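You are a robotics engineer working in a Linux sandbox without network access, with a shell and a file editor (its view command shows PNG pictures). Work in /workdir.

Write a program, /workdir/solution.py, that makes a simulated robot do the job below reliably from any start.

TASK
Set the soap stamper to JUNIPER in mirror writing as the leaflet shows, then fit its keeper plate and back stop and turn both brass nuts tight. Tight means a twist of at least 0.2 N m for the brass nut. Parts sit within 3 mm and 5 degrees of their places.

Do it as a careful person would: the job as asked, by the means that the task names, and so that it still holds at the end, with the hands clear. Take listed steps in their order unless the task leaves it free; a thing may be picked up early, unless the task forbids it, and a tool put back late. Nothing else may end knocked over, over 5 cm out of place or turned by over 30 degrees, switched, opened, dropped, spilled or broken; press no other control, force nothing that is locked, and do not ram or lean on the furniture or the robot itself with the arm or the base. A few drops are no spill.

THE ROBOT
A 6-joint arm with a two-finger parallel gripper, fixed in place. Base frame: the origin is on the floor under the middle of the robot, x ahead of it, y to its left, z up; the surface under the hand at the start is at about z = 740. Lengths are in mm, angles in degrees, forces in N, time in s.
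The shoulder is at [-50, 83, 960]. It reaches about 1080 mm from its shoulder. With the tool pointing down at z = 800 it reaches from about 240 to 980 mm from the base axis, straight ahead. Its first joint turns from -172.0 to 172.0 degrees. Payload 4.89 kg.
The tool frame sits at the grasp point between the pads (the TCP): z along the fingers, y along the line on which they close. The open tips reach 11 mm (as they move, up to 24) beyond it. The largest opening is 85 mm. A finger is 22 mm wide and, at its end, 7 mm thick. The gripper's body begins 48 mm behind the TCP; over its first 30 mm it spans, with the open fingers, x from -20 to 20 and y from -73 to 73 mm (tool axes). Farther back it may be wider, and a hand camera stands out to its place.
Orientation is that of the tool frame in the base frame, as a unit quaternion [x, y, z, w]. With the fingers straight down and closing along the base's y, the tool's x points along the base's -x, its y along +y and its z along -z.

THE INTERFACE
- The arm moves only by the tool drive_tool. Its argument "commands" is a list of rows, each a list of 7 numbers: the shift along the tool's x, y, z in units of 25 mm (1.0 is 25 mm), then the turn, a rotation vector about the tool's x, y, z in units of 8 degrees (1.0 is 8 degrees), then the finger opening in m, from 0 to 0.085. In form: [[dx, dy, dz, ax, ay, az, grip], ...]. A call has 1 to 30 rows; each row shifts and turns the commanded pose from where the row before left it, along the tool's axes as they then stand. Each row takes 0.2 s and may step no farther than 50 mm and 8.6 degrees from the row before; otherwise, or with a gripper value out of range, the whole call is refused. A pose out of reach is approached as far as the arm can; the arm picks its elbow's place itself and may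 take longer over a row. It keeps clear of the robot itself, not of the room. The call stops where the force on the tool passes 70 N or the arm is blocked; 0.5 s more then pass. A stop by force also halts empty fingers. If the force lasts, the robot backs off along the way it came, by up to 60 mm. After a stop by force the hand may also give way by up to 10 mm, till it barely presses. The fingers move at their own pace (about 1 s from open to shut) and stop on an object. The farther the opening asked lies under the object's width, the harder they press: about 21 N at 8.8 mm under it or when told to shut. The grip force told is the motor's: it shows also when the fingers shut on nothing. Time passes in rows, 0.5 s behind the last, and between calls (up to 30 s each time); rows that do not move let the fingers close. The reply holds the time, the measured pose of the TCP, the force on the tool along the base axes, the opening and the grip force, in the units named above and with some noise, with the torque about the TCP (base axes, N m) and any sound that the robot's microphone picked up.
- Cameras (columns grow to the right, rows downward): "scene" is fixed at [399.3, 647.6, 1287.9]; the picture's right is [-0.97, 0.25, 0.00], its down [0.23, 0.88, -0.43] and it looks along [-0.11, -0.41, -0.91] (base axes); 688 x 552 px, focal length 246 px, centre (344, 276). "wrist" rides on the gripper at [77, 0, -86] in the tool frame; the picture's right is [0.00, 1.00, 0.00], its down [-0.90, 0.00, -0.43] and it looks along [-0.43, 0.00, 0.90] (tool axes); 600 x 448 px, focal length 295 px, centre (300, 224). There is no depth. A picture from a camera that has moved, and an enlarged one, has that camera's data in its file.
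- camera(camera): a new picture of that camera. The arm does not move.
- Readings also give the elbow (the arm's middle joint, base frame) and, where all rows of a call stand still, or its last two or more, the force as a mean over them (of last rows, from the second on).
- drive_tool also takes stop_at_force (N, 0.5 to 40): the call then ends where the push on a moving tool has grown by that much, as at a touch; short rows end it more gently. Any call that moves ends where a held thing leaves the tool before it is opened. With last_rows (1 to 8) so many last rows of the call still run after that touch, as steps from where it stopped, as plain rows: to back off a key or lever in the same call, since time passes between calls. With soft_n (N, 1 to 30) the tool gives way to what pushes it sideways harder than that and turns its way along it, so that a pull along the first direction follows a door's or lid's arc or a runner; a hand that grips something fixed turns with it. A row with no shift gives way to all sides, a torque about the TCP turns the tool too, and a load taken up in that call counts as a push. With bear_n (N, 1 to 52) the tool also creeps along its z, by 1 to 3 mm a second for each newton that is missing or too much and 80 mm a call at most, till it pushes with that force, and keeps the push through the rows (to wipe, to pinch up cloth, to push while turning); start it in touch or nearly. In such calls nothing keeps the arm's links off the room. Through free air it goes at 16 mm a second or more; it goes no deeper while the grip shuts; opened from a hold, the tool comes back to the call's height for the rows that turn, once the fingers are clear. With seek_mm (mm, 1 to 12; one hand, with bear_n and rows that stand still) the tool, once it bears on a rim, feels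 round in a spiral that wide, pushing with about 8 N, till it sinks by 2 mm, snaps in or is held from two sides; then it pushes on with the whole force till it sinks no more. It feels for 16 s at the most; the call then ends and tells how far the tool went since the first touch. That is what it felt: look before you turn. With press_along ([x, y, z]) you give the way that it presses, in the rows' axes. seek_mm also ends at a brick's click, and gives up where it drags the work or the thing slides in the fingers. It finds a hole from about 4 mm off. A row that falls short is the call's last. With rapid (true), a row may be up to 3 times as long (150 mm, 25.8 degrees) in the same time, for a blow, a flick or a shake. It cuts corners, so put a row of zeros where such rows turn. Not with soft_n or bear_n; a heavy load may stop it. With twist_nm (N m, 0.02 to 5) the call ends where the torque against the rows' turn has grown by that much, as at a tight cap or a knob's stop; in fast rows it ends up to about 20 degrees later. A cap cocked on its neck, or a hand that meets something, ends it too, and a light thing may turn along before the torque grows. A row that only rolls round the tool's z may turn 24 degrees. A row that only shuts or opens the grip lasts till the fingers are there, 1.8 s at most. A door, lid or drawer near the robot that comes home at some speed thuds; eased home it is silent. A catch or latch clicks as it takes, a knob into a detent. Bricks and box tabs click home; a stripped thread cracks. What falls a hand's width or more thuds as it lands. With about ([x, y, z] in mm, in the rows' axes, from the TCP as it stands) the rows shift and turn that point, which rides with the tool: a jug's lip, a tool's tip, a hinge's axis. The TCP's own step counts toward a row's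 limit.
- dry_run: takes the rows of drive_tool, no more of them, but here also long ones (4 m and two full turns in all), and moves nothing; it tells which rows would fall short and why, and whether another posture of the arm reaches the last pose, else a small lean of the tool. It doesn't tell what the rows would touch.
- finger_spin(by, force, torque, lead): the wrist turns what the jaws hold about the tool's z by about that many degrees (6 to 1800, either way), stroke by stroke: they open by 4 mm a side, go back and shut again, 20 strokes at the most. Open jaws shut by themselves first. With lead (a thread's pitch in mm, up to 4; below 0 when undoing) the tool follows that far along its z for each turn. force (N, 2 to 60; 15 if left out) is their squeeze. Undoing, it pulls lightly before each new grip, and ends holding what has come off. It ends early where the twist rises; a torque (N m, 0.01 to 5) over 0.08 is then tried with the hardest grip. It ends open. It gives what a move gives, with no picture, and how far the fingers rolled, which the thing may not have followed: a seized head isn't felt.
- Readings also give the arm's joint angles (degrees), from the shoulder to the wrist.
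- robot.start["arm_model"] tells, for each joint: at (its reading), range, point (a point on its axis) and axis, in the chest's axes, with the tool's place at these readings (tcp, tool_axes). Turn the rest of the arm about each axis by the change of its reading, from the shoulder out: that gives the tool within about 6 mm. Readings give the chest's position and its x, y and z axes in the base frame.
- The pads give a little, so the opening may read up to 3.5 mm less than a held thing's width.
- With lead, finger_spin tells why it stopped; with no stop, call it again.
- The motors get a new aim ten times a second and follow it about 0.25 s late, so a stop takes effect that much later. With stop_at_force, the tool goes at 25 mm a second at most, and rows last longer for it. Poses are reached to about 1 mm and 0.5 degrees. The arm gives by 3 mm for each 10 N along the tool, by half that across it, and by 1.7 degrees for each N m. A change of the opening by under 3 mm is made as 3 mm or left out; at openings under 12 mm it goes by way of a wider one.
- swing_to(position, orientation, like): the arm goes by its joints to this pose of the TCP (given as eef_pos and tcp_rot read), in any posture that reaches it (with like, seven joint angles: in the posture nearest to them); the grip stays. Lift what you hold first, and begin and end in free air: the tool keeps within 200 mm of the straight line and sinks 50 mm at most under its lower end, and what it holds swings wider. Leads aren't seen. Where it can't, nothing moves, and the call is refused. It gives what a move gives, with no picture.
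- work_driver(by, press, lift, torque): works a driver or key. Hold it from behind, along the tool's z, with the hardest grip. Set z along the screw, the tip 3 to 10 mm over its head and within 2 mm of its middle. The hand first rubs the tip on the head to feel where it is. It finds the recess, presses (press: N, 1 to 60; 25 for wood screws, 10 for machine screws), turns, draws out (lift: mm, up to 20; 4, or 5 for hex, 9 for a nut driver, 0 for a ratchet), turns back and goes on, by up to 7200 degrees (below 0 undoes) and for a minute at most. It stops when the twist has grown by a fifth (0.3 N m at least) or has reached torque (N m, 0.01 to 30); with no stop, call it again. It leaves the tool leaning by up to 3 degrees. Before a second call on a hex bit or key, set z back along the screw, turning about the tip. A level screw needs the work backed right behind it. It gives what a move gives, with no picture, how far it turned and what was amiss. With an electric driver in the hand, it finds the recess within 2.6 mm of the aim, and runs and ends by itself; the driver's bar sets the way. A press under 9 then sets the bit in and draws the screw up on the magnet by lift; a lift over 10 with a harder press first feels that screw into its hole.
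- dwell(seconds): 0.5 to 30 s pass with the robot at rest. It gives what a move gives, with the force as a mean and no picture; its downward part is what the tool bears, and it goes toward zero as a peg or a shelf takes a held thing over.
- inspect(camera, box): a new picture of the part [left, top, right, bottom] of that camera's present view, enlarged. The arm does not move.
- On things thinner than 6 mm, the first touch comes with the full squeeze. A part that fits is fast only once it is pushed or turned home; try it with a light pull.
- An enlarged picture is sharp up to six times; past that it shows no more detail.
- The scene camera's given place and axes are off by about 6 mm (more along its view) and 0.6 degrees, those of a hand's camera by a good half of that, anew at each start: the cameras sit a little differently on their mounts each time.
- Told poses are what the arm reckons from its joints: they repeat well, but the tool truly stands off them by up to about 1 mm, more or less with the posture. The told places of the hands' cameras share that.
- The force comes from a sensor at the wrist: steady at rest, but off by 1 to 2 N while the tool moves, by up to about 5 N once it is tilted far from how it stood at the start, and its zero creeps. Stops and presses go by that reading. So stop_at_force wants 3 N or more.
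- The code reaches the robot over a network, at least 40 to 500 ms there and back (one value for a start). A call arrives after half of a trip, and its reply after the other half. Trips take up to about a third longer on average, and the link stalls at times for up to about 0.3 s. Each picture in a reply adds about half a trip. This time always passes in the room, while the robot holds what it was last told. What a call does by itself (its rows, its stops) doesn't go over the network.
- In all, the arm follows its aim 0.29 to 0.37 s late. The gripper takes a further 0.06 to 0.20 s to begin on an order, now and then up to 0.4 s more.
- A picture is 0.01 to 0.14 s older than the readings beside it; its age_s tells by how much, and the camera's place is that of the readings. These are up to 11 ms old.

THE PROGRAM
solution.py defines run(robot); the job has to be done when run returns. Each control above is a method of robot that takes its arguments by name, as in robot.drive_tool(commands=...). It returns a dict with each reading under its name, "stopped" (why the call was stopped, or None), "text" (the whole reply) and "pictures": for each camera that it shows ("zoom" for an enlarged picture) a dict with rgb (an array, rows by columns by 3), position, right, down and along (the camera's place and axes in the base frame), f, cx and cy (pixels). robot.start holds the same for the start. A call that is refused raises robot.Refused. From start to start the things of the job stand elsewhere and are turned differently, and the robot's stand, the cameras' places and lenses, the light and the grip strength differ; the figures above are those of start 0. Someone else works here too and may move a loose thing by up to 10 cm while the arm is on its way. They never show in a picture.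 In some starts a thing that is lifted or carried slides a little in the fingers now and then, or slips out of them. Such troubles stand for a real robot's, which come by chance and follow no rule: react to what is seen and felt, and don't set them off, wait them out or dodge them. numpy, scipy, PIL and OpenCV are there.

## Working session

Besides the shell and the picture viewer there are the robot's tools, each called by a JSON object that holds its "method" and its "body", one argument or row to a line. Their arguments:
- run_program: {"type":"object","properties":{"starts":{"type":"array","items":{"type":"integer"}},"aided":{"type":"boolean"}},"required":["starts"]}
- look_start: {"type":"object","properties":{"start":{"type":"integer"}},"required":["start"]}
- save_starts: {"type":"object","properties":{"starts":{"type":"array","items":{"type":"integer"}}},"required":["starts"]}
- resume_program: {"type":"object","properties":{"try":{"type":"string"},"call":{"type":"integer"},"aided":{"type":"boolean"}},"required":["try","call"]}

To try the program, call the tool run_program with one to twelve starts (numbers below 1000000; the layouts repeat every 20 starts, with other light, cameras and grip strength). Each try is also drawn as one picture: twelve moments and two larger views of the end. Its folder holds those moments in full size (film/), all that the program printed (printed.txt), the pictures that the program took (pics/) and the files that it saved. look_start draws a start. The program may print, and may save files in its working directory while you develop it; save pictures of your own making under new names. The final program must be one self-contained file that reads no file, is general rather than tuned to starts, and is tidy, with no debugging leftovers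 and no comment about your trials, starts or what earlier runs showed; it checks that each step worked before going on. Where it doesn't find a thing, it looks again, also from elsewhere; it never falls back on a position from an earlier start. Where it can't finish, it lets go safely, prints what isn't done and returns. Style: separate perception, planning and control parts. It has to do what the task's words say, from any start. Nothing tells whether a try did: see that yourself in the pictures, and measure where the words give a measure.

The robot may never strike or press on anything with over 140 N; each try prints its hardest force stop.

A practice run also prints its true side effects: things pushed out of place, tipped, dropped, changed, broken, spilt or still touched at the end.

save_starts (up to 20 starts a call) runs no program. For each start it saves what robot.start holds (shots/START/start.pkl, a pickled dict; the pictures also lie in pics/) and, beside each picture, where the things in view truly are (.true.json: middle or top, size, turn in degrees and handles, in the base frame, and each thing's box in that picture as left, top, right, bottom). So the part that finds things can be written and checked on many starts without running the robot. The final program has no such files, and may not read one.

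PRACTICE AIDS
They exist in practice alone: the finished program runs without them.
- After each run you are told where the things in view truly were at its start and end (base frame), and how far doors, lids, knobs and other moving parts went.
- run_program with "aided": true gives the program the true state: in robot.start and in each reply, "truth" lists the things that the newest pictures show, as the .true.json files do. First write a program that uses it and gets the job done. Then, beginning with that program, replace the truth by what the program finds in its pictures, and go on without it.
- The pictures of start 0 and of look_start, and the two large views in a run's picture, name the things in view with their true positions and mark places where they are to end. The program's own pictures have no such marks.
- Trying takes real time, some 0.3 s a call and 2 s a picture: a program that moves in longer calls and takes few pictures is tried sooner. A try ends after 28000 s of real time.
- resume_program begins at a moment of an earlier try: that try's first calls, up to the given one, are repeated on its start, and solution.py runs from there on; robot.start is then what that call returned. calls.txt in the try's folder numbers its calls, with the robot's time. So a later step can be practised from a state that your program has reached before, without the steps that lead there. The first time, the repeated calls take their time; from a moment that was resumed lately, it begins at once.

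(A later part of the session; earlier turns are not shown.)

```bash
cd /workdir && cat src/20_vision.py src/30_scene.py
```

```text
# =============================================================================
# Perception: pictures and model fitting
# =============================================================================

def camera_pose(picture):
    axes = np.column_stack([picture[key] for key in ("right", "down", "along")])
    u, _, vt = np.linalg.svd(axes)
    return pose(picture["position"], u @ vt)


def widened(mask, pixels):
    """A mask grown by so many pixels; below zero it shrinks."""
    disc = cv2.getStructuringElement(cv2.MORPH_ELLIPSE, (2 * round(abs(pixels)) + 1,) * 2)
    return (cv2.dilate if pixels >= 0 else cv2.erode)(mask.astype(np.uint8), disc) > 0


def gradients(image):
    """Strength, relative to the brightness around, and direction (radians) of a colour image's edges."""
    gx, gy = (cv2.Sobel(image, cv2.CV_32F, *order, scale=1 / 8) for order in ((1, 0), (0, 1)))
    xx, yy, xy = (gx * gx).sum(2), (gy * gy).sum(2), (gx * gy).sum(2)
    return np.sqrt(xx + yy) / (cv2.blur(image.mean(2), (7, 7)) + 25), 0.5 * np.arctan2(2 * xy, xx - yy)


class Mount:
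    """Where the wrist camera sits on the tool: as told, and the error of that."""

    def __init__(self, told):
        self.told = told
        self.error = np.eye(4)

    @property
    def true(self):
        return self.told @ self.error


class Camera:
    """A pinhole camera on the tool."""

    def __init__(self, tool, mount, f, centre, size):
        self.tool, self.mount, self.f, self.centre, self.size = tool, mount, f, np.array(centre, float), size

    @property
    def pose(self):
        return self.tool @ self.mount.true

    @property
    def eye(self):
        return self.pose[:3, 3]

    def project(self, points):
        local = apply(inverse(self.pose), points)
        return self.centre + self.f * local[..., :2] / np.maximum(local[..., 2:], 1.0)

    def scale_at(self, point):
        """Pixels per mm at a point."""
        return self.f / max(apply(inverse(self.pose), point)[2], 1.0)

    def on_plane(self, pixels, height):
        """Where the rays through pixels meet a level plane."""
        flat = (np.asarray(pixels, float) - self.centre) / self.f
        rays = np.concatenate([flat, np.ones_like(flat[..., :1])], -1) @ self.pose[:3, :3].T
        return self.eye + rays * (height - self.eye[2]) / np.minimum(rays[..., 2:], -1e-3)

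    def inside(self, pixels, margin=0):
        return ((pixels >= margin) & (pixels <= np.array(self.size) - 1 - margin)).all(-1)


class View(Camera):
    """A picture of the wrist camera."""

    def __init__(self, picture, mount, screens=()):
        self.rgb = np.asarray(picture["rgb"], np.uint8)
        super().__init__(camera_pose(picture) @ inverse(mount.told), mount, picture["f"],
                         (picture["cx"] - 0.5, picture["cy"] - 0.5), self.rgb.shape[1::-1])
        self.smooth = cv2.GaussianBlur(self.rgb.astype(np.float32), (0, 0), 0.8)
        self.screens = [(shape, self.tool @ T) for shape, T in screens]     # the hand's own parts

    def sample(self, pixels):
        flat = np.asarray(pixels, np.float32).reshape(len(pixels), -1, 2)
        values = cv2.remap(self.smooth, flat, None, cv2.INTER_LINEAR, borderMode=cv2.BORDER_REPLICATE)
        return values.reshape(*np.shape(pixels)[:-1], 3)

    def silhouette(self, items, grow=0):
        """The pixels that (shape, pose) pairs cover, widened by `grow` pixels."""
        mask = np.zeros(self.rgb.shape[:2], np.uint8)
        for shape, T in items:
            for _, _, corners in shape.solids:
                pixels = np.clip(self.project(apply(T, corners)), -20000, 20000)
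                cv2.fillConvexPoly(mask, cv2.convexHull(np.round(pixels).astype(np.int32)), 1)
        return widened(mask, grow)


def facing_edges(shape, eye):
    """Which edge points an eye sees (shape's frame), and which lie on an outline."""
    sight = eye - shape.points
    a, b = (sight * shape.normal_a).sum(-1) > 0, (sight * shape.normal_b).sum(-1) > 0
    return np.where(shape.outline_only, a != b, a | b) & ~shape.hides(eye, shape.points), a != b


def visible_edges(shape, T, view, screens=()):
    """Indices, places, pixels and picture normals of the edge points that a view shows."""
    index = np.flatnonzero(facing_edges(shape, apply(inverse(T), view.eye))[0])
    points = apply(T, shape.points[index])
    pixels = view.project(points)
    step = view.project(points + 0.1 * shape.tangents[index] @ T[:3, :3].T) - pixels
    keep = view.inside(pixels, 4) & (np.linalg.norm(step, axis=1) > 0.02 * view.scale_at(T[:3, 3]))
    for other, place in (*view.screens, *screens):
        back = inverse(place)
        keep &= ~other.hides(apply(back, view.eye), apply(back, points))
    return index[keep], points[keep], pixels[keep], unit(step[keep])[:, ::-1] * (1, -1)


def find_edges(view, pixels, normals, reach):
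    """Offset along each normal to the likeliest edge within `reach` pixels, and its strength (0 to 1)."""
    half = int(math.ceil(reach)) + 2
    across = np.arange(-half, half + 1.0)
    sideways = normals[:, None, None, ::-1] * (1, -1) * np.array([-1.5, 0, 1.5])[:, None]
    colours = view.sample(pixels[:, None, None] + normals[:, None, None] * across[:, None, None] + sideways).mean(2)
    slope = np.linalg.norm(colours[:, 2:] - colours[:, :-2], axis=2) / 2
    slope /= colours.mean((1, 2))[:, None] + 25
    left, middle, right = slope[:, :-2], slope[:, 1:-1], slope[:, 2:]
    strength = np.clip((middle - 0.012) / 0.06, 0, 1)
    merit = (strength + 0.5 * middle) * np.exp(-0.7 * (across[2:-2] / reach) ** 2)
    merit *= (middle >= left) & (middle > right)
    best = merit.argmax(1)
    rows = np.arange(len(pixels))
    left, middle, right = left[rows, best], middle[rows, best], right[rows, best]
    offset = across[2:-2][best] + np.clip(0.5 * (right - left) / (2 * middle - left - right + 1e-9), -0.5, 0.5)
    return offset, strength[rows, best] * (merit[rows, best] > 0)


def edge_hits(view, pixels, normals, near):
    """How well (0 to 1) a view shows an edge at each pixel; `near` is a point of the thing."""
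    tolerance = max(1.0, 0.4 * view.scale_at(near))
    offset, strength = find_edges(view, pixels, normals, 2 * tolerance)
    return np.sqrt(strength) * np.exp(-0.5 * (offset / tolerance) ** 2)


class Fit:
    """A shape's pose, and how well the pictures bear it out.

    `score` is the share of the visible edges that are found where they should
    be; `evidence` also grows with the number of them.
    """

    def __init__(self, shape, T, views, screens=(), slides=None):
        self.shape, self.pose = shape, T
        self.slides = np.zeros((len(views), 2)) if slides is None else slides
        hits = [np.zeros(0)]
        for view, slide in zip(views, self.slides):
            _, _, pixels, normals = visible_edges(shape, T, view, screens)
            if len(pixels) >= 6:
                hits.append(edge_hits(view, pixels + slide, normals, T[:3, 3]))
        hits = np.concatenate(hits)
        self.score = hits.sum() / max(len(hits), 20)
        self.evidence = (hits - 0.35).sum()

    @property
    def middle(self):
        return apply(self.pose, self.shape.middle)


FREE = (30, 30, 30, 30, 30, 30)
RESTING = (30, 30, 0.3, 0.2, 0.2, 30)


def fit(shape, T, views, reach=(3.0, 1.5, 0.7), spread=FREE, frame=np.eye(3), screens=(), slide=0.5, mount=None):
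    """Align a shape's edges with those in the views, starting from pose T.

    `reach` lists the search distances of successive passes. `spread` says how
    far the pose may stray from T along and about the axes of `frame`. Each view
    may slide by about `slide`, which absorbs the arm's own error. With `mount`,
    the camera's mounting error is solved for as well.
    """
    start, middle = T, shape.middle
    size = 12 + 2 * len(views)
    slides = np.zeros((len(views), 2))
    scales = [view.scale_at(apply(T, middle)) for view in views]
    stiffness = np.r_[np.array(spread[:3], float), np.radians(spread[3:]),
                      np.array([4, 4, 4, 0.01, 0.01, 0.01]) * (1 if mount else 1e-6),
                      np.repeat(scales, 2) * (slide if len(views) > 1 else 1e-6)] ** -2.0
    for distance in np.repeat(reach, 2):
        centre = apply(T, middle)
        rows, errors, weights, widths = [], [], [], []
        for k, view in enumerate(views):
            _, points, pixels, normals = visible_edges(shape, T, view, screens)
            if len(points) < 6:
                continue
            window = max(2.0, distance * scales[k])
            offset, strength = find_edges(view, pixels + slides[k], normals, window)
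            local = apply(inverse(view.pose), points)
            pull = np.c_[normals, -(normals * local[:, :2]).sum(1) / local[:, 2]] * view.f / local[:, 2:]
            world = pull @ view.pose[:3, :3].T
            J = np.zeros((len(points), size))
            J[:, :3], J[:, 3:6] = world @ frame, np.cross(points - centre, world) @ frame
            J[:, 6:9], J[:, 9:12] = -pull, -np.cross(local, pull)
            J[:, 12 + 2 * k:14 + 2 * k] = normals
            rows.append(J)
            errors.append(offset)
            weights.append(strength * min(1.0, 150 / len(points)))
            widths.append(np.full(len(points), 0.35 * window))
        if not rows:
            break
        J, errors, weights, widths = (np.concatenate(part) for part in (rows, errors, weights, widths))
        error = mount.error if mount else np.eye(4)
        strayed = np.r_[(centre - apply(start, middle)) @ frame, rotvec_of(T[:3, :3] @ start[:3, :3].T) @ frame,
                        error[:3, 3], rotvec_of(error), slides.ravel()]
        step = np.zeros(size)
        for loosen in (2.0, 1.4, 1.0, 1.0):
            w = weights / (1 + ((errors - J @ step) / (loosen * widths)) ** 2) ** 2 / (2 * widths) ** 2
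            step = np.linalg.solve(J.T @ (w[:, None] * J) + np.diag(stiffness), J.T @ (w * errors) - stiffness * strayed)
        R = rotation(frame @ step[3:6])
        T = pose(centre + frame @ step[:3] - R @ centre, R) @ T
        slides += step[12:].reshape(-1, 2)
        if mount:
            mount.error = mount.error @ pose(step[6:9], rotation(step[9:12]))
    return Fit(shape, T, views, screens, slides)


def match_turns(shape, turns, middles, view, radius, screens=()):
    """Slide the shape's edges over a view, for each of many orientations.

    Returns for each orientation the best merit and the pixel of the shape's middle there.
    """
    near = middles.mean(0)
    cell = max(shape.radius / 20, 1.2 / view.scale_at(near))
    step = cell * view.scale_at(near)
    play = int(math.ceil(radius / cell))
    half = play + int(1.6 * shape.radius / cell) + 4
    origin = view.project(near) - half * step
    warp = np.c_[np.eye(2) * step, origin]

    def coarse(image, **border):
        return cv2.warpAffine(image, warp, (2 * half + 1,) * 2, flags=cv2.INTER_LINEAR | cv2.WARP_INVERSE_MAP, **border)

    slope, direction = gradients(coarse(cv2.GaussianBlur(view.smooth, (0, 0), 0.35 * step), borderMode=cv2.BORDER_REPLICATE))
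    square = np.ones((3, 3), np.uint8)
    strength = np.sqrt(np.clip((slope - 0.02) / 0.12, 0, 1)) * slope / (cv2.dilate(slope, square) + 1e-6)
    clear = coarse((~view.silhouette([*view.screens, *screens], 2)).astype(np.float32)) > 0.5
    maps = []
    for k in range(8):
        response = (strength * np.cos(direction - k * math.pi / 8) ** 6).astype(np.float32)
        maps.append(np.where(clear, 0.5 * (response + cv2.dilate(response, square)) - 0.3, 0))
    windows = np.lib.stride_tricks.sliding_window_view(np.array(maps), (2 * play + 1,) * 2, axis=(1, 2))

    merits, pixels = [], []
    for first in range(0, len(turns), 100):
        R, middle = turns[first:first + 100], middles[first:first + 100, None]
        seen, outline = facing_edges(shape, (view.eye - middle) @ R + shape.middle)
        points = (shape.points - shape.middle) @ R.transpose(0, 2, 1) + middle
        places = view.project(points)
        along = view.project(points + shape.tangents @ R.transpose(0, 2, 1)) - places
        bins = np.round(np.arctan2(along[..., 0], -along[..., 1]) * 8 / math.pi).astype(int) % 8
        cells = np.clip(np.round((places - origin) / step).astype(int) - play, 0, windows.shape[1] - 1)
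        weights = np.linalg.norm(along, axis=-1) * np.where(outline, 1.0, 0.7) / view.scale_at(near)
        for i, keep in enumerate(seen):
            total = np.tensordot(weights[i, keep], windows[bins[i, keep], cells[i, keep, 1], cells[i, keep, 0]], 1)
            row, column = np.unravel_index(total.argmax(), total.shape)
            merits.append(total[row, column])
            pixels.append(view.project(middle[i, 0]) + (np.array([column, row]) - play) * step)
    return np.array(merits), np.array(pixels)


def triangulate(views, pixels):
    """The points nearest to the rays through each view's pixels, and by how much the rays miss them."""
    rays = [unit(view.on_plane(px, view.eye[2] - 100) - view.eye) for view, px in zip(views, pixels)]
    across = [np.eye(3) - ray[:, :, None] * ray[:, None] for ray in rays]
    points = np.linalg.solve(sum(across), sum(A @ view.eye for A, view in zip(across, views))[..., None])[..., 0]
    return points, sum(np.linalg.norm(A @ (points - view.eye)[..., None], axis=(1, 2)) for A, view in zip(across, views))


def search(shape, turns, near, floor, views, radius, screens=(), keep=5):
    """The likeliest poses of a shape near a point, given candidate orientations.

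    With one view the shape is taken to rest at height `floor`; two give its height.
    """
    drops = -((shape.corners - shape.middle) @ turns[:, 2].T).min(0)
    middles = np.c_[np.tile(near[:2], (len(turns), 1)), floor + drops]
    merits, pixels = zip(*(match_turns(shape, turns, middles, view, radius, screens) for view in views))
    if len(views) == 1:
        merits = merits[0]
        middles = np.array([views[0].on_plane(px, z) for px, z in zip(pixels[0], middles[:, 2])])
    else:
        middles, miss = triangulate(views, pixels)
        merits = sum(merits) / (1 + (miss / (0.2 * shape.radius)) ** 2)
    found = []
    for i in np.argsort(-merits)[:20 * keep]:
        T = pose(middles[i] - turns[i] @ shape.middle, turns[i])
        if all(difference(shape, T, other) > 0.25 * shape.radius for other in found):
            found.append(T)
    return found[:keep]


def difference(shape, A, B):
    """How far a shape's corners lie apart in two poses, allowing for its symmetry."""
    if shape is NUT:
        axis = np.array([(0, 0, -8.0), (0, 0, 26.0)])
        return np.linalg.norm(apply(A, axis) - apply(B, axis), axis=1).max()
    twins = (0,) if shape is BED or shape is FITTINGS_BOARD else (0, 180)
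    return min(np.linalg.norm(apply(A, shape.corners) - apply(B @ turn(Z, a), shape.corners), axis=1).max() for a in twins)


# =============================================================================
# Perception: finding and recognising things
# =============================================================================
< truncated lines 306-406 >
...key=lambda item: -item[0])[:4]]


class World:
    """What is known to stand on the table."""

    def __init__(self, table):
        self.table = self.told_table = table
        self.things = []
        self.map = None

    def all(self, kind):
        return [thing for thing in self.things if thing.kind is kind]

    def one(self, kind):
        return next(iter(self.all(kind)), None)

    @property
    def bed(self):
        return self.one(BED)

    def on_bed(self, thing):
        """A thing's pose in the bed's frame."""
        return inverse(self.bed.pose) @ thing.pose

    def seated(self, seat):
        return next((thing for thing in self.things if thing.seat is seat), None)

    def add(self, thing):
        self.things.append(thing)
        return thing

    def forget(self, thing):
        if thing in self.things:
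            self.things.remove(thing)

    def items(self, but=(), near=None, within=200):
        """(shape, pose) pairs of the things, optionally only of those near a point."""
        return [(thing.kind, thing.pose) for thing in self.things if thing not in but and
                (near is None or np.linalg.norm(thing.middle - near) < within + thing.kind.radius)]

    def floor(self, place, but=()):
        """The height of the surface on which a small thing would rest at a place."""
        heights = self.table + np.arange(0, 36, 0.5)
        column = np.c_[np.tile(place[:2], (len(heights), 1)), heights]
        filled = np.zeros(len(heights), bool)
        for thing in self.things:
            if thing.kind in (BED, TYPE_BOARD, FITTINGS_BOARD, PLATE) and thing not in but:
                filled |= thing.kind.distance(apply(inverse(thing.pose), column)) < 0.3
        return heights[filled].max() if filled.any() else self.table


def best_views(views, point, radius, count):
    """The views that show most of a point's surroundings, clear of the hand; of those the nearest."""
    ring = np.c_[circle(point[0], point[1], radius, 12), np.full(12, point[2])]

    def merit(view):
        shown = view.inside(view.project(ring), 4)
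        for shape, T in view.screens:
            shown &= ~shape.hides(apply(inverse(T), view.eye), apply(inverse(T), ring))
        return shown.mean() - np.linalg.norm(view.eye - point) / 500
    return sorted(views, key=merit, reverse=True)[:count]


def find_level(shape, places, floor, views):
    """The best fit of a large, level thing near any of some places."""
    fits = []
    for place in places:
        near = np.r_[place[:2], floor + shape.middle[2]]
        shown = best_views(views, near, shape.radius, 2)
        for view in shown:
            starts = search(shape, spun([np.eye(4)], 4), near, floor, [view], 60, keep=3)
            fits += [fit(shape, T, shown, (7, 4, 2, 1), RESTING, slide=2.5) for T in starts]
    return max(fits, key=lambda found: found.evidence, default=None)


def find_leaflet(table_map, height, views):
    fits = []
    for place, angle in table_map.leaflet_feet():
        T = shift(*place, height + 1) @ turn(Z, angle - 90) @ turn(X, LEAFLET_SLOPE)
        shown = sorted(views, key=lambda view: abs(view.eye[1] - place[1]))[:2]
        fits += [fit(LEAFLET, T @ shift(x=slip), shown, (14, 8, 4), (30, 30, 1, 1, 1, 10), slide=3) for slip in (-20, 0, 20)]
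    return max(fits, key=lambda found: found.evidence)


def find_fixtures(world, views):
    """Enter the leaflet, the bed, the keeper plate and the two boards in the world, as far as they show."""
    table_map = world.map = TableMap(views, world.table + 5)
    leaflet = find_leaflet(table_map, world.table, views)
    beyond = np.zeros(table_map.SIZE, bool)
    if leaflet.score > 0.25:
        world.add(Thing(LEAFLET, leaflet.pose))
        local = (table_map.points - leaflet.pose[:2, 3]) @ unit(leaflet.pose[:2, :2].T).T
        beyond = (local[..., 1] > 0) & (np.abs(local[..., 0]) < LEAFLET_WIDTH / 2 + local[..., 1])
    other = table_map.seen & ~table_map.mat & ~table_map.wood
    places = [*table_map.peaks(table_map.green & ~beyond, 45, 2), *table_map.peaks(other & ~beyond, 45, 2)]
    bed = find_level(BED, places, world.table, views)
    if bed and bed.score > 0.5:
        world.add(Thing(BED, bed.pose))
    reds = list(table_map.peaks((table_map.red > 0.45) & (table_map.blue > -0.7) & ~beyond, 30, 2))
    plates = [find_level(PLATE, reds, world.table + height, views) for height in (RACK_TOP, 0)]
    plate = max(filter(None, plates), key=lambda found: found.evidence, default=None)
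    if plate and plate.score > 0.4:
        world.add(Thing(PLATE, plate.pose))
    boards = []
    grid = np.array(list(itertools.product(range(-110, 111, 10), range(-60, 61, 10), [0])))
    for place in table_map.peaks(table_map.wood & ~beyond, 60, 4):
        board = find_level(TYPE_BOARD, [place], world.table, views)
        if (board.score > 0.4 and table_map.at(table_map.mat, apply(board.pose, grid)).mean() < 0.3 and
                all(np.linalg.norm(board.middle - known.middle) > 130 for known in boards + world.all(BED))):
            boards.append(board)

    def rack_merit(T):
        """How likely a board is to be the one with the racks, lying this way round."""
        shown, rails = best_views(views, T[:3, 3], 120, 1), apply(T, (0, -40, RACK_TOP))
        plain, racked = (Fit(shape, T, shown, world.items()).evidence for shape in (TYPE_BOARD, FITTINGS_BOARD))
        return racked - plain + sum(100 for thing in world.all(PLATE) if np.linalg.norm(thing.middle - rails) < 30)
    ways = [(board, board.pose @ turn(Z, a)) for board in boards for a in (0, 180)]
    chosen, T = max(ways, key=lambda way: rack_merit(way[1]), default=(None, None))
    for board in boards:
        world.add(Thing(FITTINGS_BOARD, T) if board is chosen else Thing(TYPE_BOARD, board.pose))


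def unexplained_spots(world, view):
    """Pixels of a view round which there are edges that no known thing accounts for, the clearest first."""
    rows, columns = np.indices(view.rgb.shape[:2])
    ground = view.on_plane(np.dstack([columns, rows]), world.table + 10)
    scale = view.scale_at(ground[len(ground) // 3, ground.shape[1] // 2])
    known = np.zeros(rows.shape, np.uint8)
    small = []
    for thing in world.things:
        if thing.kind in (BLOCK, NUT, STOP, LEAFLET):
            small.append((thing.kind, thing.pose))
        else:
            for pixel in visible_edges(thing.kind, thing.pose, view)[2]:
                cv2.circle(known, tuple(np.round(pixel).astype(int).tolist()), int(2.5 + 2.5 * scale), 1, -1)
    known = (known > 0) | view.silhouette(small, 2 + 4 * scale) | view.silhouette(view.screens, 8)
    edges = (gradients(view.smooth)[0] > 0.06) & ~known & (world.map.at(world.map.inland, ground) > 8)
    density = cv2.GaussianBlur(edges.astype(np.float32), (0, 0), 8 * scale) * scale
    summits = (density == cv2.dilate(density, np.ones((int(12 * scale) | 1,) * 2, np.uint8))) & (density > 0.07)
    spots = np.argwhere(summits)
    return [spot[::-1].astype(float) for spot in spots[np.argsort(-density[summits])]]


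def colour_suits(shape, T, view):
    """Whether the colours inside a shape's outline could be those of such a thing."""
    inside = view.silhouette([(shape, T)], -1) & ~view.silhouette(view.screens, 2)
    around = view.silhouette([(shape, T)], 8 * view.scale_at(T[:3, 3])) & ~inside
    if inside.sum() < 20:
        return True
    red, blue = chroma(view.smooth[inside])
    light = view.smooth[inside].mean(1)
    contrast = light / np.median(view.smooth[around].mean(1))
    if shape is BLOCK:      # grey and dark; the more the light tints it, the darker it must be
        return np.percentile(contrast, 30) + max(0, abs(np.median(red - blue)) - 0.3) < 1.15
    if shape is NUT:
        return np.percentile(-blue, 85) > 0.6 or np.median(light) > 225
    if shape is STOP:
        return np.percentile(contrast, 70) - 2 * max(0, np.percentile(np.hypot(red, blue), 60) - 0.25) > 0.85
    return np.median(red) > 0.25


def stands_free(shape, T, views, others):
    """Whether a shape at a pose is neither inside nor mostly behind other (shape, pose) pairs, nor made of their edges."""
    points = apply(T, shape.points[~shape.outline_only])        # without thin pegs, which may be in their holes
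    if any(np.mean(other.distance(apply(inverse(place), points)) < -2) > 0.04 for other, place in others):
        return False
    hits = shown = whole = 0
    for view in views:
        _, _, pixels, normals = visible_edges(shape, T, view, others)
        scale, own = view.scale_at(T[:3, 3]), np.ones(len(pixels), bool)
        for other, place in others:
            _, _, known, across = visible_edges(other, place, view)
            apart = pixels[:, None] - known
            own &= ~((np.linalg.norm(apart, axis=2) < other.spacing * scale) & (np.abs(normals @ across.T) > 0.97) &
                     (np.abs((apart * across).sum(2)) < 0.8 * scale)).any(1)
        if own.sum() > 5:
            hits += edge_hits(view, pixels[own], normals[own], T[:3, 3]).sum()
        shown, whole = shown + len(pixels), whole + len(visible_edges(shape, T, view)[0])
    return hits > 0.27 * whole and (len(views) == 1 or hits > 0.42 * shown)


def rested(world, found, views, screens=(), but=()):
    """The fit made exact on the assumption that the thing rests level, if it is near that and fits as well."""
    kind, T = (BLOCK if found.shape in LETTERED.values() else found.shape), found.pose
    up = T[2, :3]
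    ups = [(rest @ turn(Z, a))[2, :3] for rest in RESTS[kind] for a in (0, 180)]
    if kind is NUT:
        ups = [Z, -Z, unit(up * (1, 1, 0))]
    nearest = max(ups, key=lambda other: other @ up)
    level = swing(T[:3, :3] @ nearest, Z, found.middle) @ T
    floor = world.floor(found.middle, but)
    if kind is STOP and nearest[2] > 0.9 and abs(kind.lowest(level) + PEG_LENGTH - world.table - RACK_TOP) < 1.2:
        floor = world.table + RACK_TOP - PEG_LENGTH
    if angle_between(nearest, up) > 7 or abs(floor - kind.lowest(level)) > 3:
        return found
    exact = fit(found.shape, lifted(level, floor - kind.lowest(level)), views, (1.5, 0.7), RESTING, screens=screens)
    return exact if exact.score > found.score - 0.04 else found


def locate(world, kind, near, views, radius=14, but=(), anyhow=False):
    """The best fit of a small thing near a point. With `anyhow` it need not rest level; that takes two views."""
    screens = [item for item in world.items(but, near, 60) if item[0] is not LEAFLET]
    standing = [(shape, T) for shape, T in screens if shape in (BLOCK, NUT, STOP)]
    turns = np.vstack([RESTING_TURNS[kind], ANY_TURNS[kind]]) if anyhow else RESTING_TURNS[kind]
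    size = kind.radius / 20
    fits = []
    for T in search(kind, turns, near, world.floor(near, but), views, radius, standing, keep=8 if anyhow else 5):
        middle = apply(T, kind.middle)
        if len(views) > 1:
            found = fit(kind, T, views, (2.5 * size, 1.5 * size, 0.7), screens=screens)
            fits.append(rested(world, found, views, screens, but))
            continue
        floors = {world.floor(middle + 5 * way, but) for way in (X, -X, Y, -Y)}
        if kind is STOP and T[2, 2] > 0.9:      # its pegs may hang in the holder
            floors |= {floor - PEG_LENGTH for floor in floors if floor > world.table + BOARD_TOP + PEG_LENGTH}
        for floor in floors:
            moved = views[0].on_plane(views[0].project(middle), middle[2] + floor - kind.lowest(T))
            fits.append(fit(kind, pose(moved - middle) @ T, views, (2.5 * size, 1.5 * size, 0.7), RESTING, screens=screens))
    if len(views) > 1 and fits and kind in BODY_MIDDLES:      # the same place taken up the other way round
        T = max(fits, key=lambda found: found.evidence).pose
        found = fit(kind, T @ turn(X, 180, BODY_MIDDLES[kind]), views, (2.5 * size, 1.5 * size, 0.7), screens=screens)
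        fits.append(rested(world, found, views, screens, but))

    def merit(found):
        lettered = kind is BLOCK and found.score > 0.5 and any(read_letter(found.pose, view) for view in views)
        return found.evidence * found.score ** 2 * (1.5 if lettered else 1.15 if found.pose[2, 2] > 0.99 else 1)
    return next((found for found in sorted(fits, key=merit, reverse=True) if kind.lowest(found.pose) > world.table - 4 and
                 colour_suits(kind, found.pose, views[0]) and stands_free(kind, found.pose, views, screens)), None)


GLYPHS = {letter: glyph(letter, 4)[2:-2, 2:-2].astype(np.float32) for letter in STROKES}


def read_letter(T, view):
    """The letter on a block's face and the block's pose with that letter upright; None where it isn't clear."""
    if angle_between(T[:3, 2], view.eye - T[:3, 3]) > 65:
        return None
    y, x = (np.indices((84, 68)) + 0.5) / 4
    face = view.sample(view.project(apply(T, np.dstack([x - 8.5, y - 10.5, np.full(x.shape, BLOCK_TOP)]))))
    face = np.ascontiguousarray(face.min(2))
    core = face[12:-12, 12:-12]
    face = np.clip(face, np.percentile(core, 35), np.percentile(core, 90))
    matches = [(cv2.matchTemplate(face[::way, ::way].copy(), shape, cv2.TM_CCOEFF_NORMED).max(), letter, way)
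               for letter, shape in GLYPHS.items() for way in ((1,) if letter in SAME_UPSIDE_DOWN else (1, -1))]
    (best, letter, way), (second, _, _) = sorted(matches, reverse=True)[:2]
    if best < 0.6 or best - second < 0.04:
        return None
    return letter, T @ turn(Z, 0 if way > 0 else 180)


def recognise(world, near, views, kinds, anyhow=False):
    """The thing of one of some kinds that the views show near a point, with its letter if that shows; or None."""
    fits = [locate(world, kind, near, views, min(0.75 * kind.radius, 45), anyhow=anyhow) for kind in kinds]
    fits = [found for found in fits if found and found.score > 0.5]
    if not fits:
        return None
    best = max(fits, key=lambda found: found.evidence * found.score ** 2)
    thing = Thing(best.shape, best.pose)
    thing.score = best.score
    if thing.kind is PLATE and thing.tilt > 90:
        thing.pose = thing.pose @ turn(X, 180, PLATE.middle)
    if thing.kind is BLOCK:
        reading = next(filter(None, (read_letter(best.pose, view) for view in views)), None)
        if reading and (thing.tilt < 45 or all(other.letter != reading[0] for other in world.things)):
            thing.letter, thing.pose = reading
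    return thing


def red_patch(world, view):
    """Where the largest red patch of a view lies, the leaflet aside; None if there is none."""
    red, blue = chroma(view.smooth)
    hidden = view.silhouette([*view.screens, *((thing.kind, thing.pose) for thing in world.all(LEAFLET))], 6)
    labels, _ = ndimage.label(widened((red > 0.7) & (blue > -0.7) & ~hidden, 2))
    sizes = np.bincount(labels.ravel(), minlength=2)[1:]
    if sizes.max() < 500:
        return None
    return view.on_plane(np.argwhere(labels == 1 + sizes.argmax()).mean(0)[::-1], world.table + 15)
```

```bash
cd /workdir && sed -n 1,108p src/30_scene.py; cat src/50_control.py
```

```text
# =============================================================================
# Perception: finding and recognising things
# =============================================================================

def spun(bases, step, span=360):
    """Each base orientation at every heading."""
    return np.array([(turn(Z, a) @ base)[:3, :3] for base in bases for a in np.arange(0, span, step)])


def all_turns(count, spins):
    """Orientations whose z axes cover the sphere evenly, each with several spins about that axis."""
    k = np.arange(count) + 0.5
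    height, around = 1 - 2 * k / count, k * math.pi * (3 - math.sqrt(5))
    axes = np.c_[np.sqrt(1 - height ** 2)[:, None] * np.c_[np.cos(around), np.sin(around)], height]
    return np.array([(swing(Z, axis) @ turn(Z, a))[:3, :3] for axis in axes for a in np.arange(spins) * 180 / spins])


# The ways in which each kind of thing rests on a level surface.
RESTS = {
    BLOCK: [np.eye(4), turn(Y, 90), turn(X, 90), turn(X, 106)],
    NUT: [np.eye(4), turn(X, 90), turn(X, 180)],
    STOP: [np.eye(4), turn(X, 90), turn(Y, 90), turn(X, 180)],
    PLATE: [np.eye(4)],
}
RESTING_TURNS = {
    BLOCK: np.vstack([spun(RESTS[BLOCK][:1], 9, 180), spun(RESTS[BLOCK][1:], 9)]),
    NUT: np.vstack([spun(RESTS[NUT][::2], 360), spun(RESTS[NUT][1:2], 10)]),
    STOP: np.vstack([spun(RESTS[STOP][::3], 6, 180), spun(RESTS[STOP][1:3], 6)]),
    PLATE: spun(RESTS[PLATE], 4, 180),
}
ANY_TURNS = {BLOCK: all_turns(150, 12), NUT: all_turns(250, 1), STOP: all_turns(220, 15), PLATE: all_turns(220, 18)}
BODY_MIDDLES = {BLOCK: Z * NECK_TOP / 2, NUT: Z * (COLLAR_TOP + NUT_TOP) / 2, STOP: Z * (PEG_LENGTH + STOP_TOP) / 2}
CONFIRMED = 0.6         # the least score of a fit that is believed


def chroma(image):
    """Redness and blueness of each pixel, which shade changes little."""
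    logs = np.log(np.asarray(image, np.float32) + 8)
    return logs[..., 0] - logs[..., 1], logs[..., 2] - logs[..., 1]


class TableMap:
    """The table from above, pieced together from overview pictures, with colours relative to the mat's."""

    CELL = 4.0
    ORIGIN = np.array([150.0, -600.0])
    SIZE = (240, 400)

    def __init__(self, views, height):
        self.points = self.ORIGIN + self.CELL * np.stack(np.indices(self.SIZE), -1)
        self.red, self.blue, self.light, nearness = np.zeros((4, *self.SIZE), np.float32)
        places = np.dstack([self.points, np.full(self.SIZE, height)])
        for view in views:
            pixels = view.project(places)
            column, row = np.clip(np.round(pixels), 0, np.array(view.size) - 1).astype(int).transpose(2, 0, 1)
            seen = view.inside(pixels, 2) & ~view.silhouette(view.screens, 18)[row, column]
            colours = view.sample(pixels)
            red, blue = chroma(colours)
            mat = seen & (blue - red > np.percentile((blue - red)[seen], 70))
            near = seen / np.linalg.norm(places - view.eye, axis=-1)
            better = near > nearness
            nearness[better] = near[better]
            self.red[better] = (red - np.median(red[mat]))[better]
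            self.blue[better] = (blue - np.median(blue[mat]))[better]
            self.light[better] = (colours.mean(-1) / np.median(colours[mat]))[better]
        self.seen = nearness > 0
        self.green = self.seen & (self.red + self.blue < -0.13) & (self.red < 0.16)
        self.wood = self.seen & (self.red > 0.23) & (self.blue < -0.2)
        self.mat = self.seen & (self.blue - self.red > -0.2) & ~self.green
        labels, _ = ndimage.label(ndimage.binary_opening(self.mat, iterations=2))
        largest = np.argwhere(labels == 1 + np.bincount(labels.ravel(), minlength=2)[1:].argmax())
        self.outline = cv2.convexHull((self.ORIGIN + self.CELL * largest).astype(np.float32))
        hull = np.zeros(self.SIZE, np.uint8)
        cv2.fillConvexPoly(hull, cv2.convexHull(largest[:, ::-1].astype(np.int32)), 1)
        self.inland = ndimage.distance_transform_edt(hull) * self.CELL      # distance from the mat's border
        self.bare = ndimage.distance_transform_edt(~ndimage.binary_opening(~self.mat)) * self.CELL      # from all that is on it

    def at(self, field, places):
        cells = np.round((np.asarray(places)[..., :2] - self.ORIGIN) / self.CELL).astype(int)
        return field[np.clip(cells[..., 0], 0, self.SIZE[0] - 1), np.clip(cells[..., 1], 0, self.SIZE[1] - 1)]

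    def peaks(self, mask, size, count):
        """The places on the mat round which a mask is densest."""
        density = ndimage.gaussian_filter((mask & (self.inland > 10)).astype(float), size / self.CELL)
        for _ in range(count):
            cell = np.unravel_index(density.argmax(), self.SIZE)
            if density[cell] < 0.02:
                return
            density[np.linalg.norm(self.points - self.points[cell], axis=-1) < 2.2 * size] = 0
            yield self.points[cell]

    def leaflet_feet(self):
        """Likely middles and headings of the leaflet's lower edge: paper behind a line, mat before it."""
        paper = self.seen & ~self.mat & ~self.wood & (self.light > 0.6)
        offsets = self.CELL * (np.stack(np.indices((115, 115)), -1) - 57)
        found = []
        for angle in range(-45, 46, 3):
            behind, along = np.moveaxis(offsets @ turn(Z, angle)[:2, :2], -1, 0)
            band = (np.abs(along) < LEAFLET_WIDTH / 2) & (np.abs(behind) < 20)
            merit = np.minimum(*(cv2.filter2D(mask.astype(np.float32), -1, (band & side).astype(np.float32))
                                 for mask, side in ((paper, behind > 0), (self.mat, behind < 0))))
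            cell = np.unravel_index(merit.argmax(), self.SIZE)
            found.append((merit[cell], self.points[cell], angle))
        return [(place, angle) for _, place, angle in sorted(found, key=lambda item: -item[0])[:4]]


class World:
    """What is known to stand on the table."""
# =============================================================================
# Control
# =============================================================================

class Mishap(Exception):
    """A step went wrong, in a way that another try may put right."""


class Slipped(Mishap):
    """The thing in the hand has fallen out of it."""

    def __init__(self, thing):
        super().__init__(f"the {thing.name} slipped from the fingers")
        self.thing = thing


class Jammed(Mishap):
    """A part does not go into its seat."""


class Arm:
    """Moves the tool and the fingers, and keeps the latest readings."""

    def __init__(self, robot):
        self.robot = robot
        self.opening = 85.0         # as last ordered
        self.load = None            # the thing in the hand
        self.hold = None            # its pose in the tool frame
        self.width = 0.0            # the opening with which it is held
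        self.note(robot.start)

    def note(self, reply):
        self.stands_at(pose(reply["eef_pos"], Rotation.from_quat(reply["tcp_rot"]).as_matrix()))
        self.joints, self.gap = reply["joint angles"], reply["finger_gap"]
        self.force, self.torque = np.array(reply["force"]), np.array(reply["wrist_torque"])
        self.stopped, self.text = reply["stopped"], reply["text"]
        if self.load and ("left the tool" in (self.stopped or "") or self.gap < self.width - 6):
            thing, self.load = self.load, None
            raise Slipped(thing)

    def stands_at(self, T):
        self.pose = T
        if self.load:
            self.load.pose = T @ self.hold

    def rows(self, path, step, turn_step=8.0):
        rows, here = [], self.pose
        for goal in path:
            distance, angle = gap_between(here, goal)
            count = max(1, math.ceil(max(distance / step, angle / turn_step)))
            R, spin = here[:3, :3], rotvec_of(here[:3, :3].T @ goal[:3, :3]) / count
            for _ in range(count):
                rows.append([*(R.T @ (goal[:3, 3] - here[:3, 3]) / count / 25), *(np.degrees(spin) / 8), self.opening / 1000])
                R = R @ rotation(spin)
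            here = goal
        return np.array(rows).tolist()

    def drive(self, rows, **options):
        """Run rows in as many calls as they take; returns why the arm stopped early, if it did."""
        for first in range(0, len(rows), 30):
            self.note(self.robot.drive_tool(commands=rows[first:first + 30], **options))
            if self.stopped:
                break
        return self.stopped

    def still(self, count):
        return [[0.0] * 6 + [self.opening / 1000]] * count

    def move(self, path, step=35.0):
        """Follow poses through free air."""
        if self.drive(self.rows(path, step)):
            raise Mishap(f"a move was stopped: {self.stopped}")
        if gap_between(self.pose, path[-1])[0] > 15:
            raise Mishap("a move fell short")

    def feel(self, goal, force, step=2.0):
        """Go slowly towards a pose until something pushes back; returns the distance that is left."""
        self.drive(self.rows([goal], step), stop_at_force=force)
        return gap_between(self.pose, goal)[0]

    def seek(self, force, radius):
        """Press down and feel round until what the hand holds sinks in."""
        down = (-Z @ self.pose[:3, :3]).tolist()
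        self.drive(self.still(10), bear_n=force, seek_mm=radius, press_along=down)

    def spin(self, degrees, **options):
        """Turn a nut between the fingers, which end open; returns how far they rolled."""
        reply = self.robot.finger_spin(by=degrees, lead=math.copysign(THREAD_PITCH, degrees), **options)
        self.note(reply)
        self.opening = self.gap
        return reply["fingers rolled"]

    def twist_to(self, torque):
        """Turn a nut on by a quarter turn at most, with the hardest grip; returns whether it then holds a torque."""
        self.spin(90, torque=torque, force=45)
        return "torque asked" in (self.stopped or "")

    def fingers(self, opening):
        self.opening = float(np.clip(opening, 0, 85))
        self.drive(self.still(1))


class Eyes:
    """Takes the wrist camera's pictures."""

    def __init__(self, robot, arm):
        self.robot, self.arm = robot, arm
        self.first = robot.start["pictures"]["wrist"]
        self.mount = Mount(inverse(arm.pose) @ camera_pose(self.first))

    def view(self, reply, name):
        view = View(reply["pictures"][name], self.mount, [(hand_shape(self.arm.gap), np.eye(4))])
        self.arm.stands_at(view.tool)
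        return view

    def wide(self):
        return self.view(self.robot.camera(camera="wrist"), "wrist")

    def close(self, point, radius):
        """An enlarged picture of what lies within `radius` of a point."""
        size = np.array(np.shape(self.first["rgb"])[1::-1])
        camera = Camera(self.arm.pose, self.mount, self.first["f"], (self.first["cx"], self.first["cy"]), size)
        half = size / 2 * np.clip(2 * radius * camera.scale_at(point) / size[1], 1 / 6, 1)
        centre = np.clip(camera.project(point), half, size - half)
        box = np.round(np.r_[centre - half, centre + half]).astype(int).tolist()
        return self.view(self.robot.inspect(camera="wrist", box=box), "zoom")
```

```bash
cd /workdir && cat src/60_scout.py
```

```text
class Pilot:
    """Takes the arm along planned ways."""

    def __init__(self, arm, planner):
        self.arm, self.planner = arm, planner

    def azimuth_of_base(self, point):
        return heading(self.planner.kinematics.points[0] - point)

    def go(self, goal, opening=None):
        """Go to a pose; an empty hand takes its new opening once it has risen."""
        arm = self.arm
        load = (arm.load.kind, arm.hold) if arm.load else None
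        legs = self.planner.route(arm.pose, arm.joints, goal, max(arm.gap, opening or 0), load, [arm.load])
        if legs is None:
            raise Mishap("there is no free way for the arm")
        for leg in legs:
            rising = len(leg) == 1 < len(legs) and leg[0][2, 3] > arm.pose[2, 3]
            if opening is not None and not rising:
                arm.opening = opening
            arm.move(leg, 25 if arm.load else 40)

    def aim_camera(self, point, distance, azimuth, leans=(0, 15, 30)):
        """Bring the camera to look at a point from about an azimuth; returns whether there was room for that."""
        azimuths = [azimuth + change for change in (0, 20, -20, 45, -45, 75, -75)]
        goal = self.planner.viewpoint(point, distance, azimuths, leans)
        if goal is not None:
            self.go(goal, None if self.arm.load else 85)
        return goal is not None


# =============================================================================
# The job: looking
# =============================================================================

SMALL = (BLOCK, NUT, STOP)


class Scout:
    """Looks round with the wrist camera and keeps the world up to date."""

    def __init__(self, world, eyes, pilot):
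        self.world, self.eyes, self.pilot, self.arm = world, eyes, pilot, pilot.arm
        self.dismissed = []         # places that looked like a thing but were none
        self.last_seen = []         # where the things lost last used to be
        self.newly_lost = False     # whether the last of those has not been looked for yet
        self.searched_out = False   # whether the hardest search of the whole table has been in vain

    # -- the first look round -------------------------------------------------

    def overview(self, shifted=0.0):
        """Wide pictures of the whole work place, from high above it."""
        lanes = [-100 + shifted, 230 + shifted, 550 + shifted][::1 if self.arm.pose[1, 3] < 230 else -1]
        views = []
        for x, y in [(470, y) for y in lanes] + [(640, y) for y in lanes[::-1]]:
            self.pilot.go(shift(x, y, self.world.table + 330) @ DOWN, 85)
            views.append(self.eyes.wide())
        return views

    def survey(self):
        """Find the large things, calibrate the camera on the bed, and find the small things round the boards."""
        world, views = self.world, []
        for shifted in (0, -150):
            views += self.overview(shifted)
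            world.things = []
            find_fixtures(world, views)
            if all(world.one(kind) for kind in (BED, PLATE, TYPE_BOARD, FITTINGS_BOARD)):
                break
        if not world.bed:
            raise Mishap("the bed is not to be seen")
        self.calibrate()
        for thing in world.things:
            if thing.kind is not BED:
                shown = best_views(views, thing.middle, thing.kind.radius, 3)
                start = lifted(thing.pose, world.table - world.told_table)
                found = fit(thing.kind, start, shown, (9, 5, 2.5, 1), (30, 30, 0.01, 0.01, 0.01, 30), slide=1.0)
                thing.pose, thing.score, thing.sure = found.pose, found.score, found.score > CONFIRMED
        for place in self.round_boards():
            self.look_over(place)

    def calibrate(self):
        """Find the camera's mounting error and the table's height from pictures taken all round the bed."""
        bed, views = self.world.bed, []
        for azimuth, lean in ((180, 22), (270, -18), (5, 0), (95, -18), (140, 10)):
            if self.pilot.aim_camera(bed.middle, 270, azimuth, (lean, 0, 15)):
                views.append(self.eyes.close(bed.middle, 125))
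        for reach in ((12, 8, 5, 3), (2, 1.2, 0.7, 0.7)):
            start = lifted(bed.pose, self.world.table - bed.pose[2, 3])
            found = fit(BED, start, views, reach, (30, 30, 0.7, 0.1, 0.1, 30), slide=0.3, mount=self.eyes.mount)
            bed.pose = found.pose
        if found.score < 0.5:
            raise Mishap("the camera could not be calibrated")
        self.world.table = bed.pose[2, 3]

    # -- finding small things -------------------------------------------------

    def round_boards(self):
        """Places to look at so as to see the boards and what lies beside them."""
        boards = [thing.middle for thing in self.world.things if thing.kind in (TYPE_BOARD, FITTINGS_BOARD)]
        places = [middle + (-10, side * 80, 0) for middle in boards for side in (-1, 1)]
        return sorted(places, key=lambda place: place[1])

    def kinds_sought(self):
        return [kind for kind, count in zip(SMALL, (99, 2, 1)) if sum(thing.sure for thing in self.world.all(kind)) < count]

    def look_over(self, place, azimuth=180, effort=0, enough=lambda: False):
        """Look at a place and enter the things round it that are not known yet.

        Effort 1 also searches on the bed and the plate; effort 2 examines every mark that fits nothing.
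        """
        world = self.world
        if not self.pilot.aim_camera(place, 370, azimuth):
            return
        view = self.eyes.wide()
        if not world.one(PLATE) and (patch := red_patch(world, view)) is not None:
            self.examine(patch, [PLATE])
            if enough() or not self.pilot.aim_camera(place, 370, azimuth):
                return
            view = self.eyes.wide()
        busy = view.silhouette([(thing.kind, thing.pose) for thing in world.things if thing.kind in (BED, PLATE)], 2)
        unfitting = []
        for pixel in unexplained_spots(world, view):
            point = view.on_plane(pixel, world.floor(view.on_plane(pixel, world.table + 15)) + 12)
            known = view.silhouette([(thing.kind, thing.pose) for thing in world.things if thing.kind in SMALL], 3)
            column, row = pixel.astype(int)
            if (np.linalg.norm((point - place)[:2]) > 230 or known[row, column] or (busy[row, column] and not effort) or
                    any(np.linalg.norm(point - other) < 12 for other in self.dismissed)):
                continue
            if not self.glance(point, self.kinds_sought()):
                unfitting.append(point)
            if (thing := enough()) and thing.sure:
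                break
        for thing in sorted(world.things, key=lambda thing: -thing.score):
            if thing.kind in SMALL and not thing.sure:
                self.make_sure(thing)
        for point in unfitting:
            if effort < 2 or enough() or not self.examine(point, self.kinds_sought()):
                self.dismissed.append(point)

    def enter(self, thing):
        """Add a thing to the world unless it is a known one."""
        others = [other for other in self.world.things if other.kind in SMALL and thing.kind in SMALL]
        if all(other.kind.distance(apply(inverse(other.pose), thing.middle)) > 3 for other in others):
            return self.world.add(thing)
        return None

    def glance(self, point, kinds):
        """Enter what one enlarged picture from here shows at a point; only plainly upright things are then sure."""
        thing = recognise(self.world, point, [self.eyes.close(point, max(55, kinds[-1].radius))], kinds)
        if thing is None:
            return None
        thing.sure = bool(thing.score > 0.72 and thing.tilt < 3 and (thing.letter or thing.kind is NUT))
        return self.enter(thing)

    def examine(self, point, kinds):
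        """Look closely from two sides at what lies at a point, in whatever pose, and enter it."""
        radius, views = max(kind.radius for kind in kinds), []
        for aside in (-45, 45):
            if self.pilot.aim_camera(point, 200 + radius, self.pilot.azimuth_of_base(point) + aside, (8, 20, 32, 0)):
                views.append(self.eyes.close(point, 1.2 * radius + 20))
        thing = recognise(self.world, point, views, kinds, anyhow=True) if len(views) > 1 else None
        if thing is None or thing.score < CONFIRMED + 0.08 * (thing.shape is BLOCK):     # a shadow may pass for a blank block
            return None
        thing.sure = True
        return self.enter(thing)

    def make_sure(self, thing):
        """Replace a doubtful thing by what a close look shows."""
        self.world.forget(thing)
        others = [kind for kind in self.kinds_sought() if kind is not thing.kind]
        if not (self.examine(thing.middle, [thing.kind]) or (others and self.examine(thing.middle, others))):
            self.dismissed.append(thing.middle)

    def read(self, block):
        """Look at the face of a lying block from its side; returns whether its letter could be read."""
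        face = apply(block.pose, (0, 0, BLOCK_TOP))
        if abs(block.pose[2, 2]) < 0.6 and self.pilot.aim_camera(face, 220, heading(block.pose[:3, 2]), (25, 12, 0)):
            view = self.eyes.close(block.middle, 40)
            found = fit(BLOCK, block.pose, [view], (2, 1, 0.7), RESTING, screens=self.world.items([block], face, 60))
            reading = read_letter(found.pose, view)
            if reading and all(other.letter != reading[0] for other in self.world.things):
                block.letter, block.pose = reading
        return block.letter is not None

    def lose(self, thing):
        self.world.forget(thing)
        self.last_seen, self.newly_lost = [np.r_[thing.middle[:2], self.world.table], *self.last_seen[:1]], True

    def searches(self):
        """Places to look at, with an azimuth and an effort: the likeliest first."""
        for (azimuth, effort), place in itertools.product(((110, 1), (180, 1), (250, 2)), self.last_seen):
            self.dismissed = []
            yield place, azimuth, effort
        table_map = self.world.map
        grid = [np.r_[place, self.world.table] for place in table_map.points[::55, ::55].reshape(-1, 2)
                if table_map.at(table_map.inland, place) > 0]
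        for azimuth, effort in () if self.searched_out else ((180, 1), (130, 2), (230, 2)):
            self.dismissed = []
            for place in self.round_boards() + grid:
                yield place, azimuth, effort
            for thing in self.world.things:     # one of them may have been taken for something else
                thing.sure = thing.sure and (thing.seat is not None or thing.kind not in SMALL)
        self.searched_out, self.last_seen = True, []

    def look_for_lost(self):
        if self.newly_lost:
            self.newly_lost, self.dismissed = False, []
            self.look_over(self.last_seen[0], 180, 1)

    def find(self, choose):
        """The thing that `choose` picks from the world, looking further and harder until there is one."""
        searches = self.searches()
        while True:
            thing = choose()
            if thing and thing.sure:
                return thing
            if thing:
                self.make_sure(thing)
            elif search_ := next(searches, None):
                self.look_over(*search_, enough=choose)
            else:
                raise Mishap("it is not to be found")

    # -- following what is known ----------------------------------------------

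    def track(self, thing):
        """Fit a thing's pose anew in a close picture; it is lost if it is not where it was."""
        view = self.eyes.close(thing.middle, thing.kind.radius + 12)
        screens = self.world.items([thing], thing.middle, 60)
        found = fit(thing.shape, thing.pose, [view], (3, 1.5, 0.7), RESTING, screens=screens)
        thing.score = found.score
        if found.score < CONFIRMED:
            self.lose(thing)
            raise Mishap(f"the {thing.name} is not where it was")
        thing.pose = found.pose

    def track_nut(self, nut):
        """Measure how far a nut on its stud is above its seat; it counts as loose again if it does not show there."""
        self.follow_bed()
        seat, view = self.world.bed.pose @ nut.seat.pose, self.eyes.close(nut.middle, NUT.radius + 14)
        screens = self.world.items([nut], nut.middle, 60)
        fits = [fit(NUT, lifted(seat, up), [view], (2, 1, 0.7), (play, play, 10, 0.2, 0.2, 1), screens=screens)
                for up in range(0, 13, 3) for play in (0.2, 0.6)]
        found = max(fits, key=lambda found: found.evidence)
        nut.score = found.score
        if found.score < CONFIRMED:
            nut.seat, nut.sure = None, False
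            raise Mishap("the nut does not show on its stud")
        nut.pose = pose(found.pose[:3, 3], nut.pose[:3, :3])
        return found.pose[2, 3] - seat[2, 3]

    def unconfirmed(self, row):
        """Those blocks of the row that no view shows on their seats with their letters the right way up."""
        world, doubtful = self.world, list(row)
        for aside in (0, 70, -70):
            middle = apply(world.bed.pose, (0, 0, BED_TOP + BLOCK_TOP))
            if doubtful and self.pilot.aim_camera(middle, 210, self.pilot.azimuth_of_base(middle) + aside, (-10, 0, 15)):
                self.follow_bed()
                view = self.eyes.close(apply(world.bed.pose, (0, 0, BED_TOP + BLOCK_TOP)), 60)
                for block in list(doubtful):
                    found = fit(block.shape, block.pose, [view], (2, 1, 0.7), RESTING, screens=world.items([block], block.middle, 60))
                    letter, upright = read_letter(found.pose, view) or (None, found.pose)
                    distance, angle = gap_between(upright, world.bed.pose @ block.seat.pose)
                    if letter == block.letter and distance < 2.8 and angle < 4.5:
                        block.pose = found.pose
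                        doubtful.remove(block)
        return doubtful

    def move_bed(self, T):
        bed = self.world.bed
        change = T @ inverse(bed.pose)
        for thing in self.world.things:
            if thing is bed or thing.seat:
                thing.pose = change @ thing.pose

    def track_bed(self, views):
        """Fit the bed's pose anew; returns whether it is still about where it was."""
        bed = self.world.bed
        level = shift(*bed.pose[:2, 3], self.world.table) @ turn(Z, heading(bed.pose[:3, 0]))
        screens = self.world.items([bed], bed.middle, 0)
        found = fit(BED, level, views, (5, 2.5, 1.2, 0.6), (30, 30, 0.5, 0.15, 0.15, 30), screens=screens, slide=0.05)
        bed.score = found.score
        if found.score > 0.55:
            self.move_bed(found.pose)
        return found.score > 0.55

    def find_bed(self):
        """Look for the bed round where it was."""
        bed = self.world.bed
        for azimuth in (180, 120, 240):
            if self.pilot.aim_camera(bed.middle, 400, azimuth):
                places = [bed.middle + (x, y, 0) for x in (-55, 55) for y in (-55, 55)]
                found = find_level(BED, places, self.world.table, [self.eyes.wide()])
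                if found and found.score > 0.4:
                    self.move_bed(found.pose)
                    if self.track_bed([self.eyes.close(bed.middle, 130)]):
                        return
        raise Mishap("the bed is not to be found")

    def follow_bed(self):
        """Fit the bed's pose anew from where the hand is, to which it returns if it has to look from elsewhere."""
        if not self.track_bed([self.eyes.wide()]):
            before, here = self.world.bed.pose, self.arm.pose
            self.find_bed()
            self.pilot.go(self.world.bed.pose @ inverse(before) @ here)

    def track_load(self, views, carried):
        """Measure how the thing in the hand sits; returns whether it could be made out.

        Pictures from one place tell distance badly, so each measurement leaves the thing one way to be off:
        where it still rests, across the fingers; once it has been carried, downwards, and it may have pivoted.
        """
        arm, thing = self.arm, self.arm.load
        closing, tip = arm.pose[:3, 1], apply(arm.pose, (0, 0, fingertip(arm.gap) - 5))
        across = unit(np.cross(closing, Z))
        frame = np.column_stack([across, closing, np.cross(across, closing)])
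        spread = (0.12, 0.5, 3, 0.3, 1, 0.5) if carried else (3, 1, 0.12, 0.3, 1, 0.5)
        steady = best = fit(thing.shape, thing.pose, views, (2, 1, 0.6), spread, frame, slide=0.05)
        for drop, angle in itertools.product((0, 3, 6), (-12, 0, 12)) if carried else ():
            start = shift(z=-drop) @ turn(closing, angle, tip) @ thing.pose
            found = fit(thing.shape, start, views, (2.5, 1.2, 0.6), (0.25, 0.5, 3, 0.3, 15, 0.5), frame, slide=0.05)
            if found.evidence > max(best.evidence, 1.25 * steady.evidence + 3):
                best = found
        thing.score = best.score
        if best.score > 0.45:
            thing.pose, arm.hold = best.pose, inverse(arm.pose) @ best.pose
        return best.score > 0.45

    def load_views(self):
        """Pictures of the thing in the hand and of what lies under it."""
        thing = self.arm.load
        close = self.eyes.close(thing.middle - (0, 0, 10), min(thing.kind.radius, 50) + 22)
        return [close, self.eyes.wide()] if thing.kind is PLATE else [close]
```

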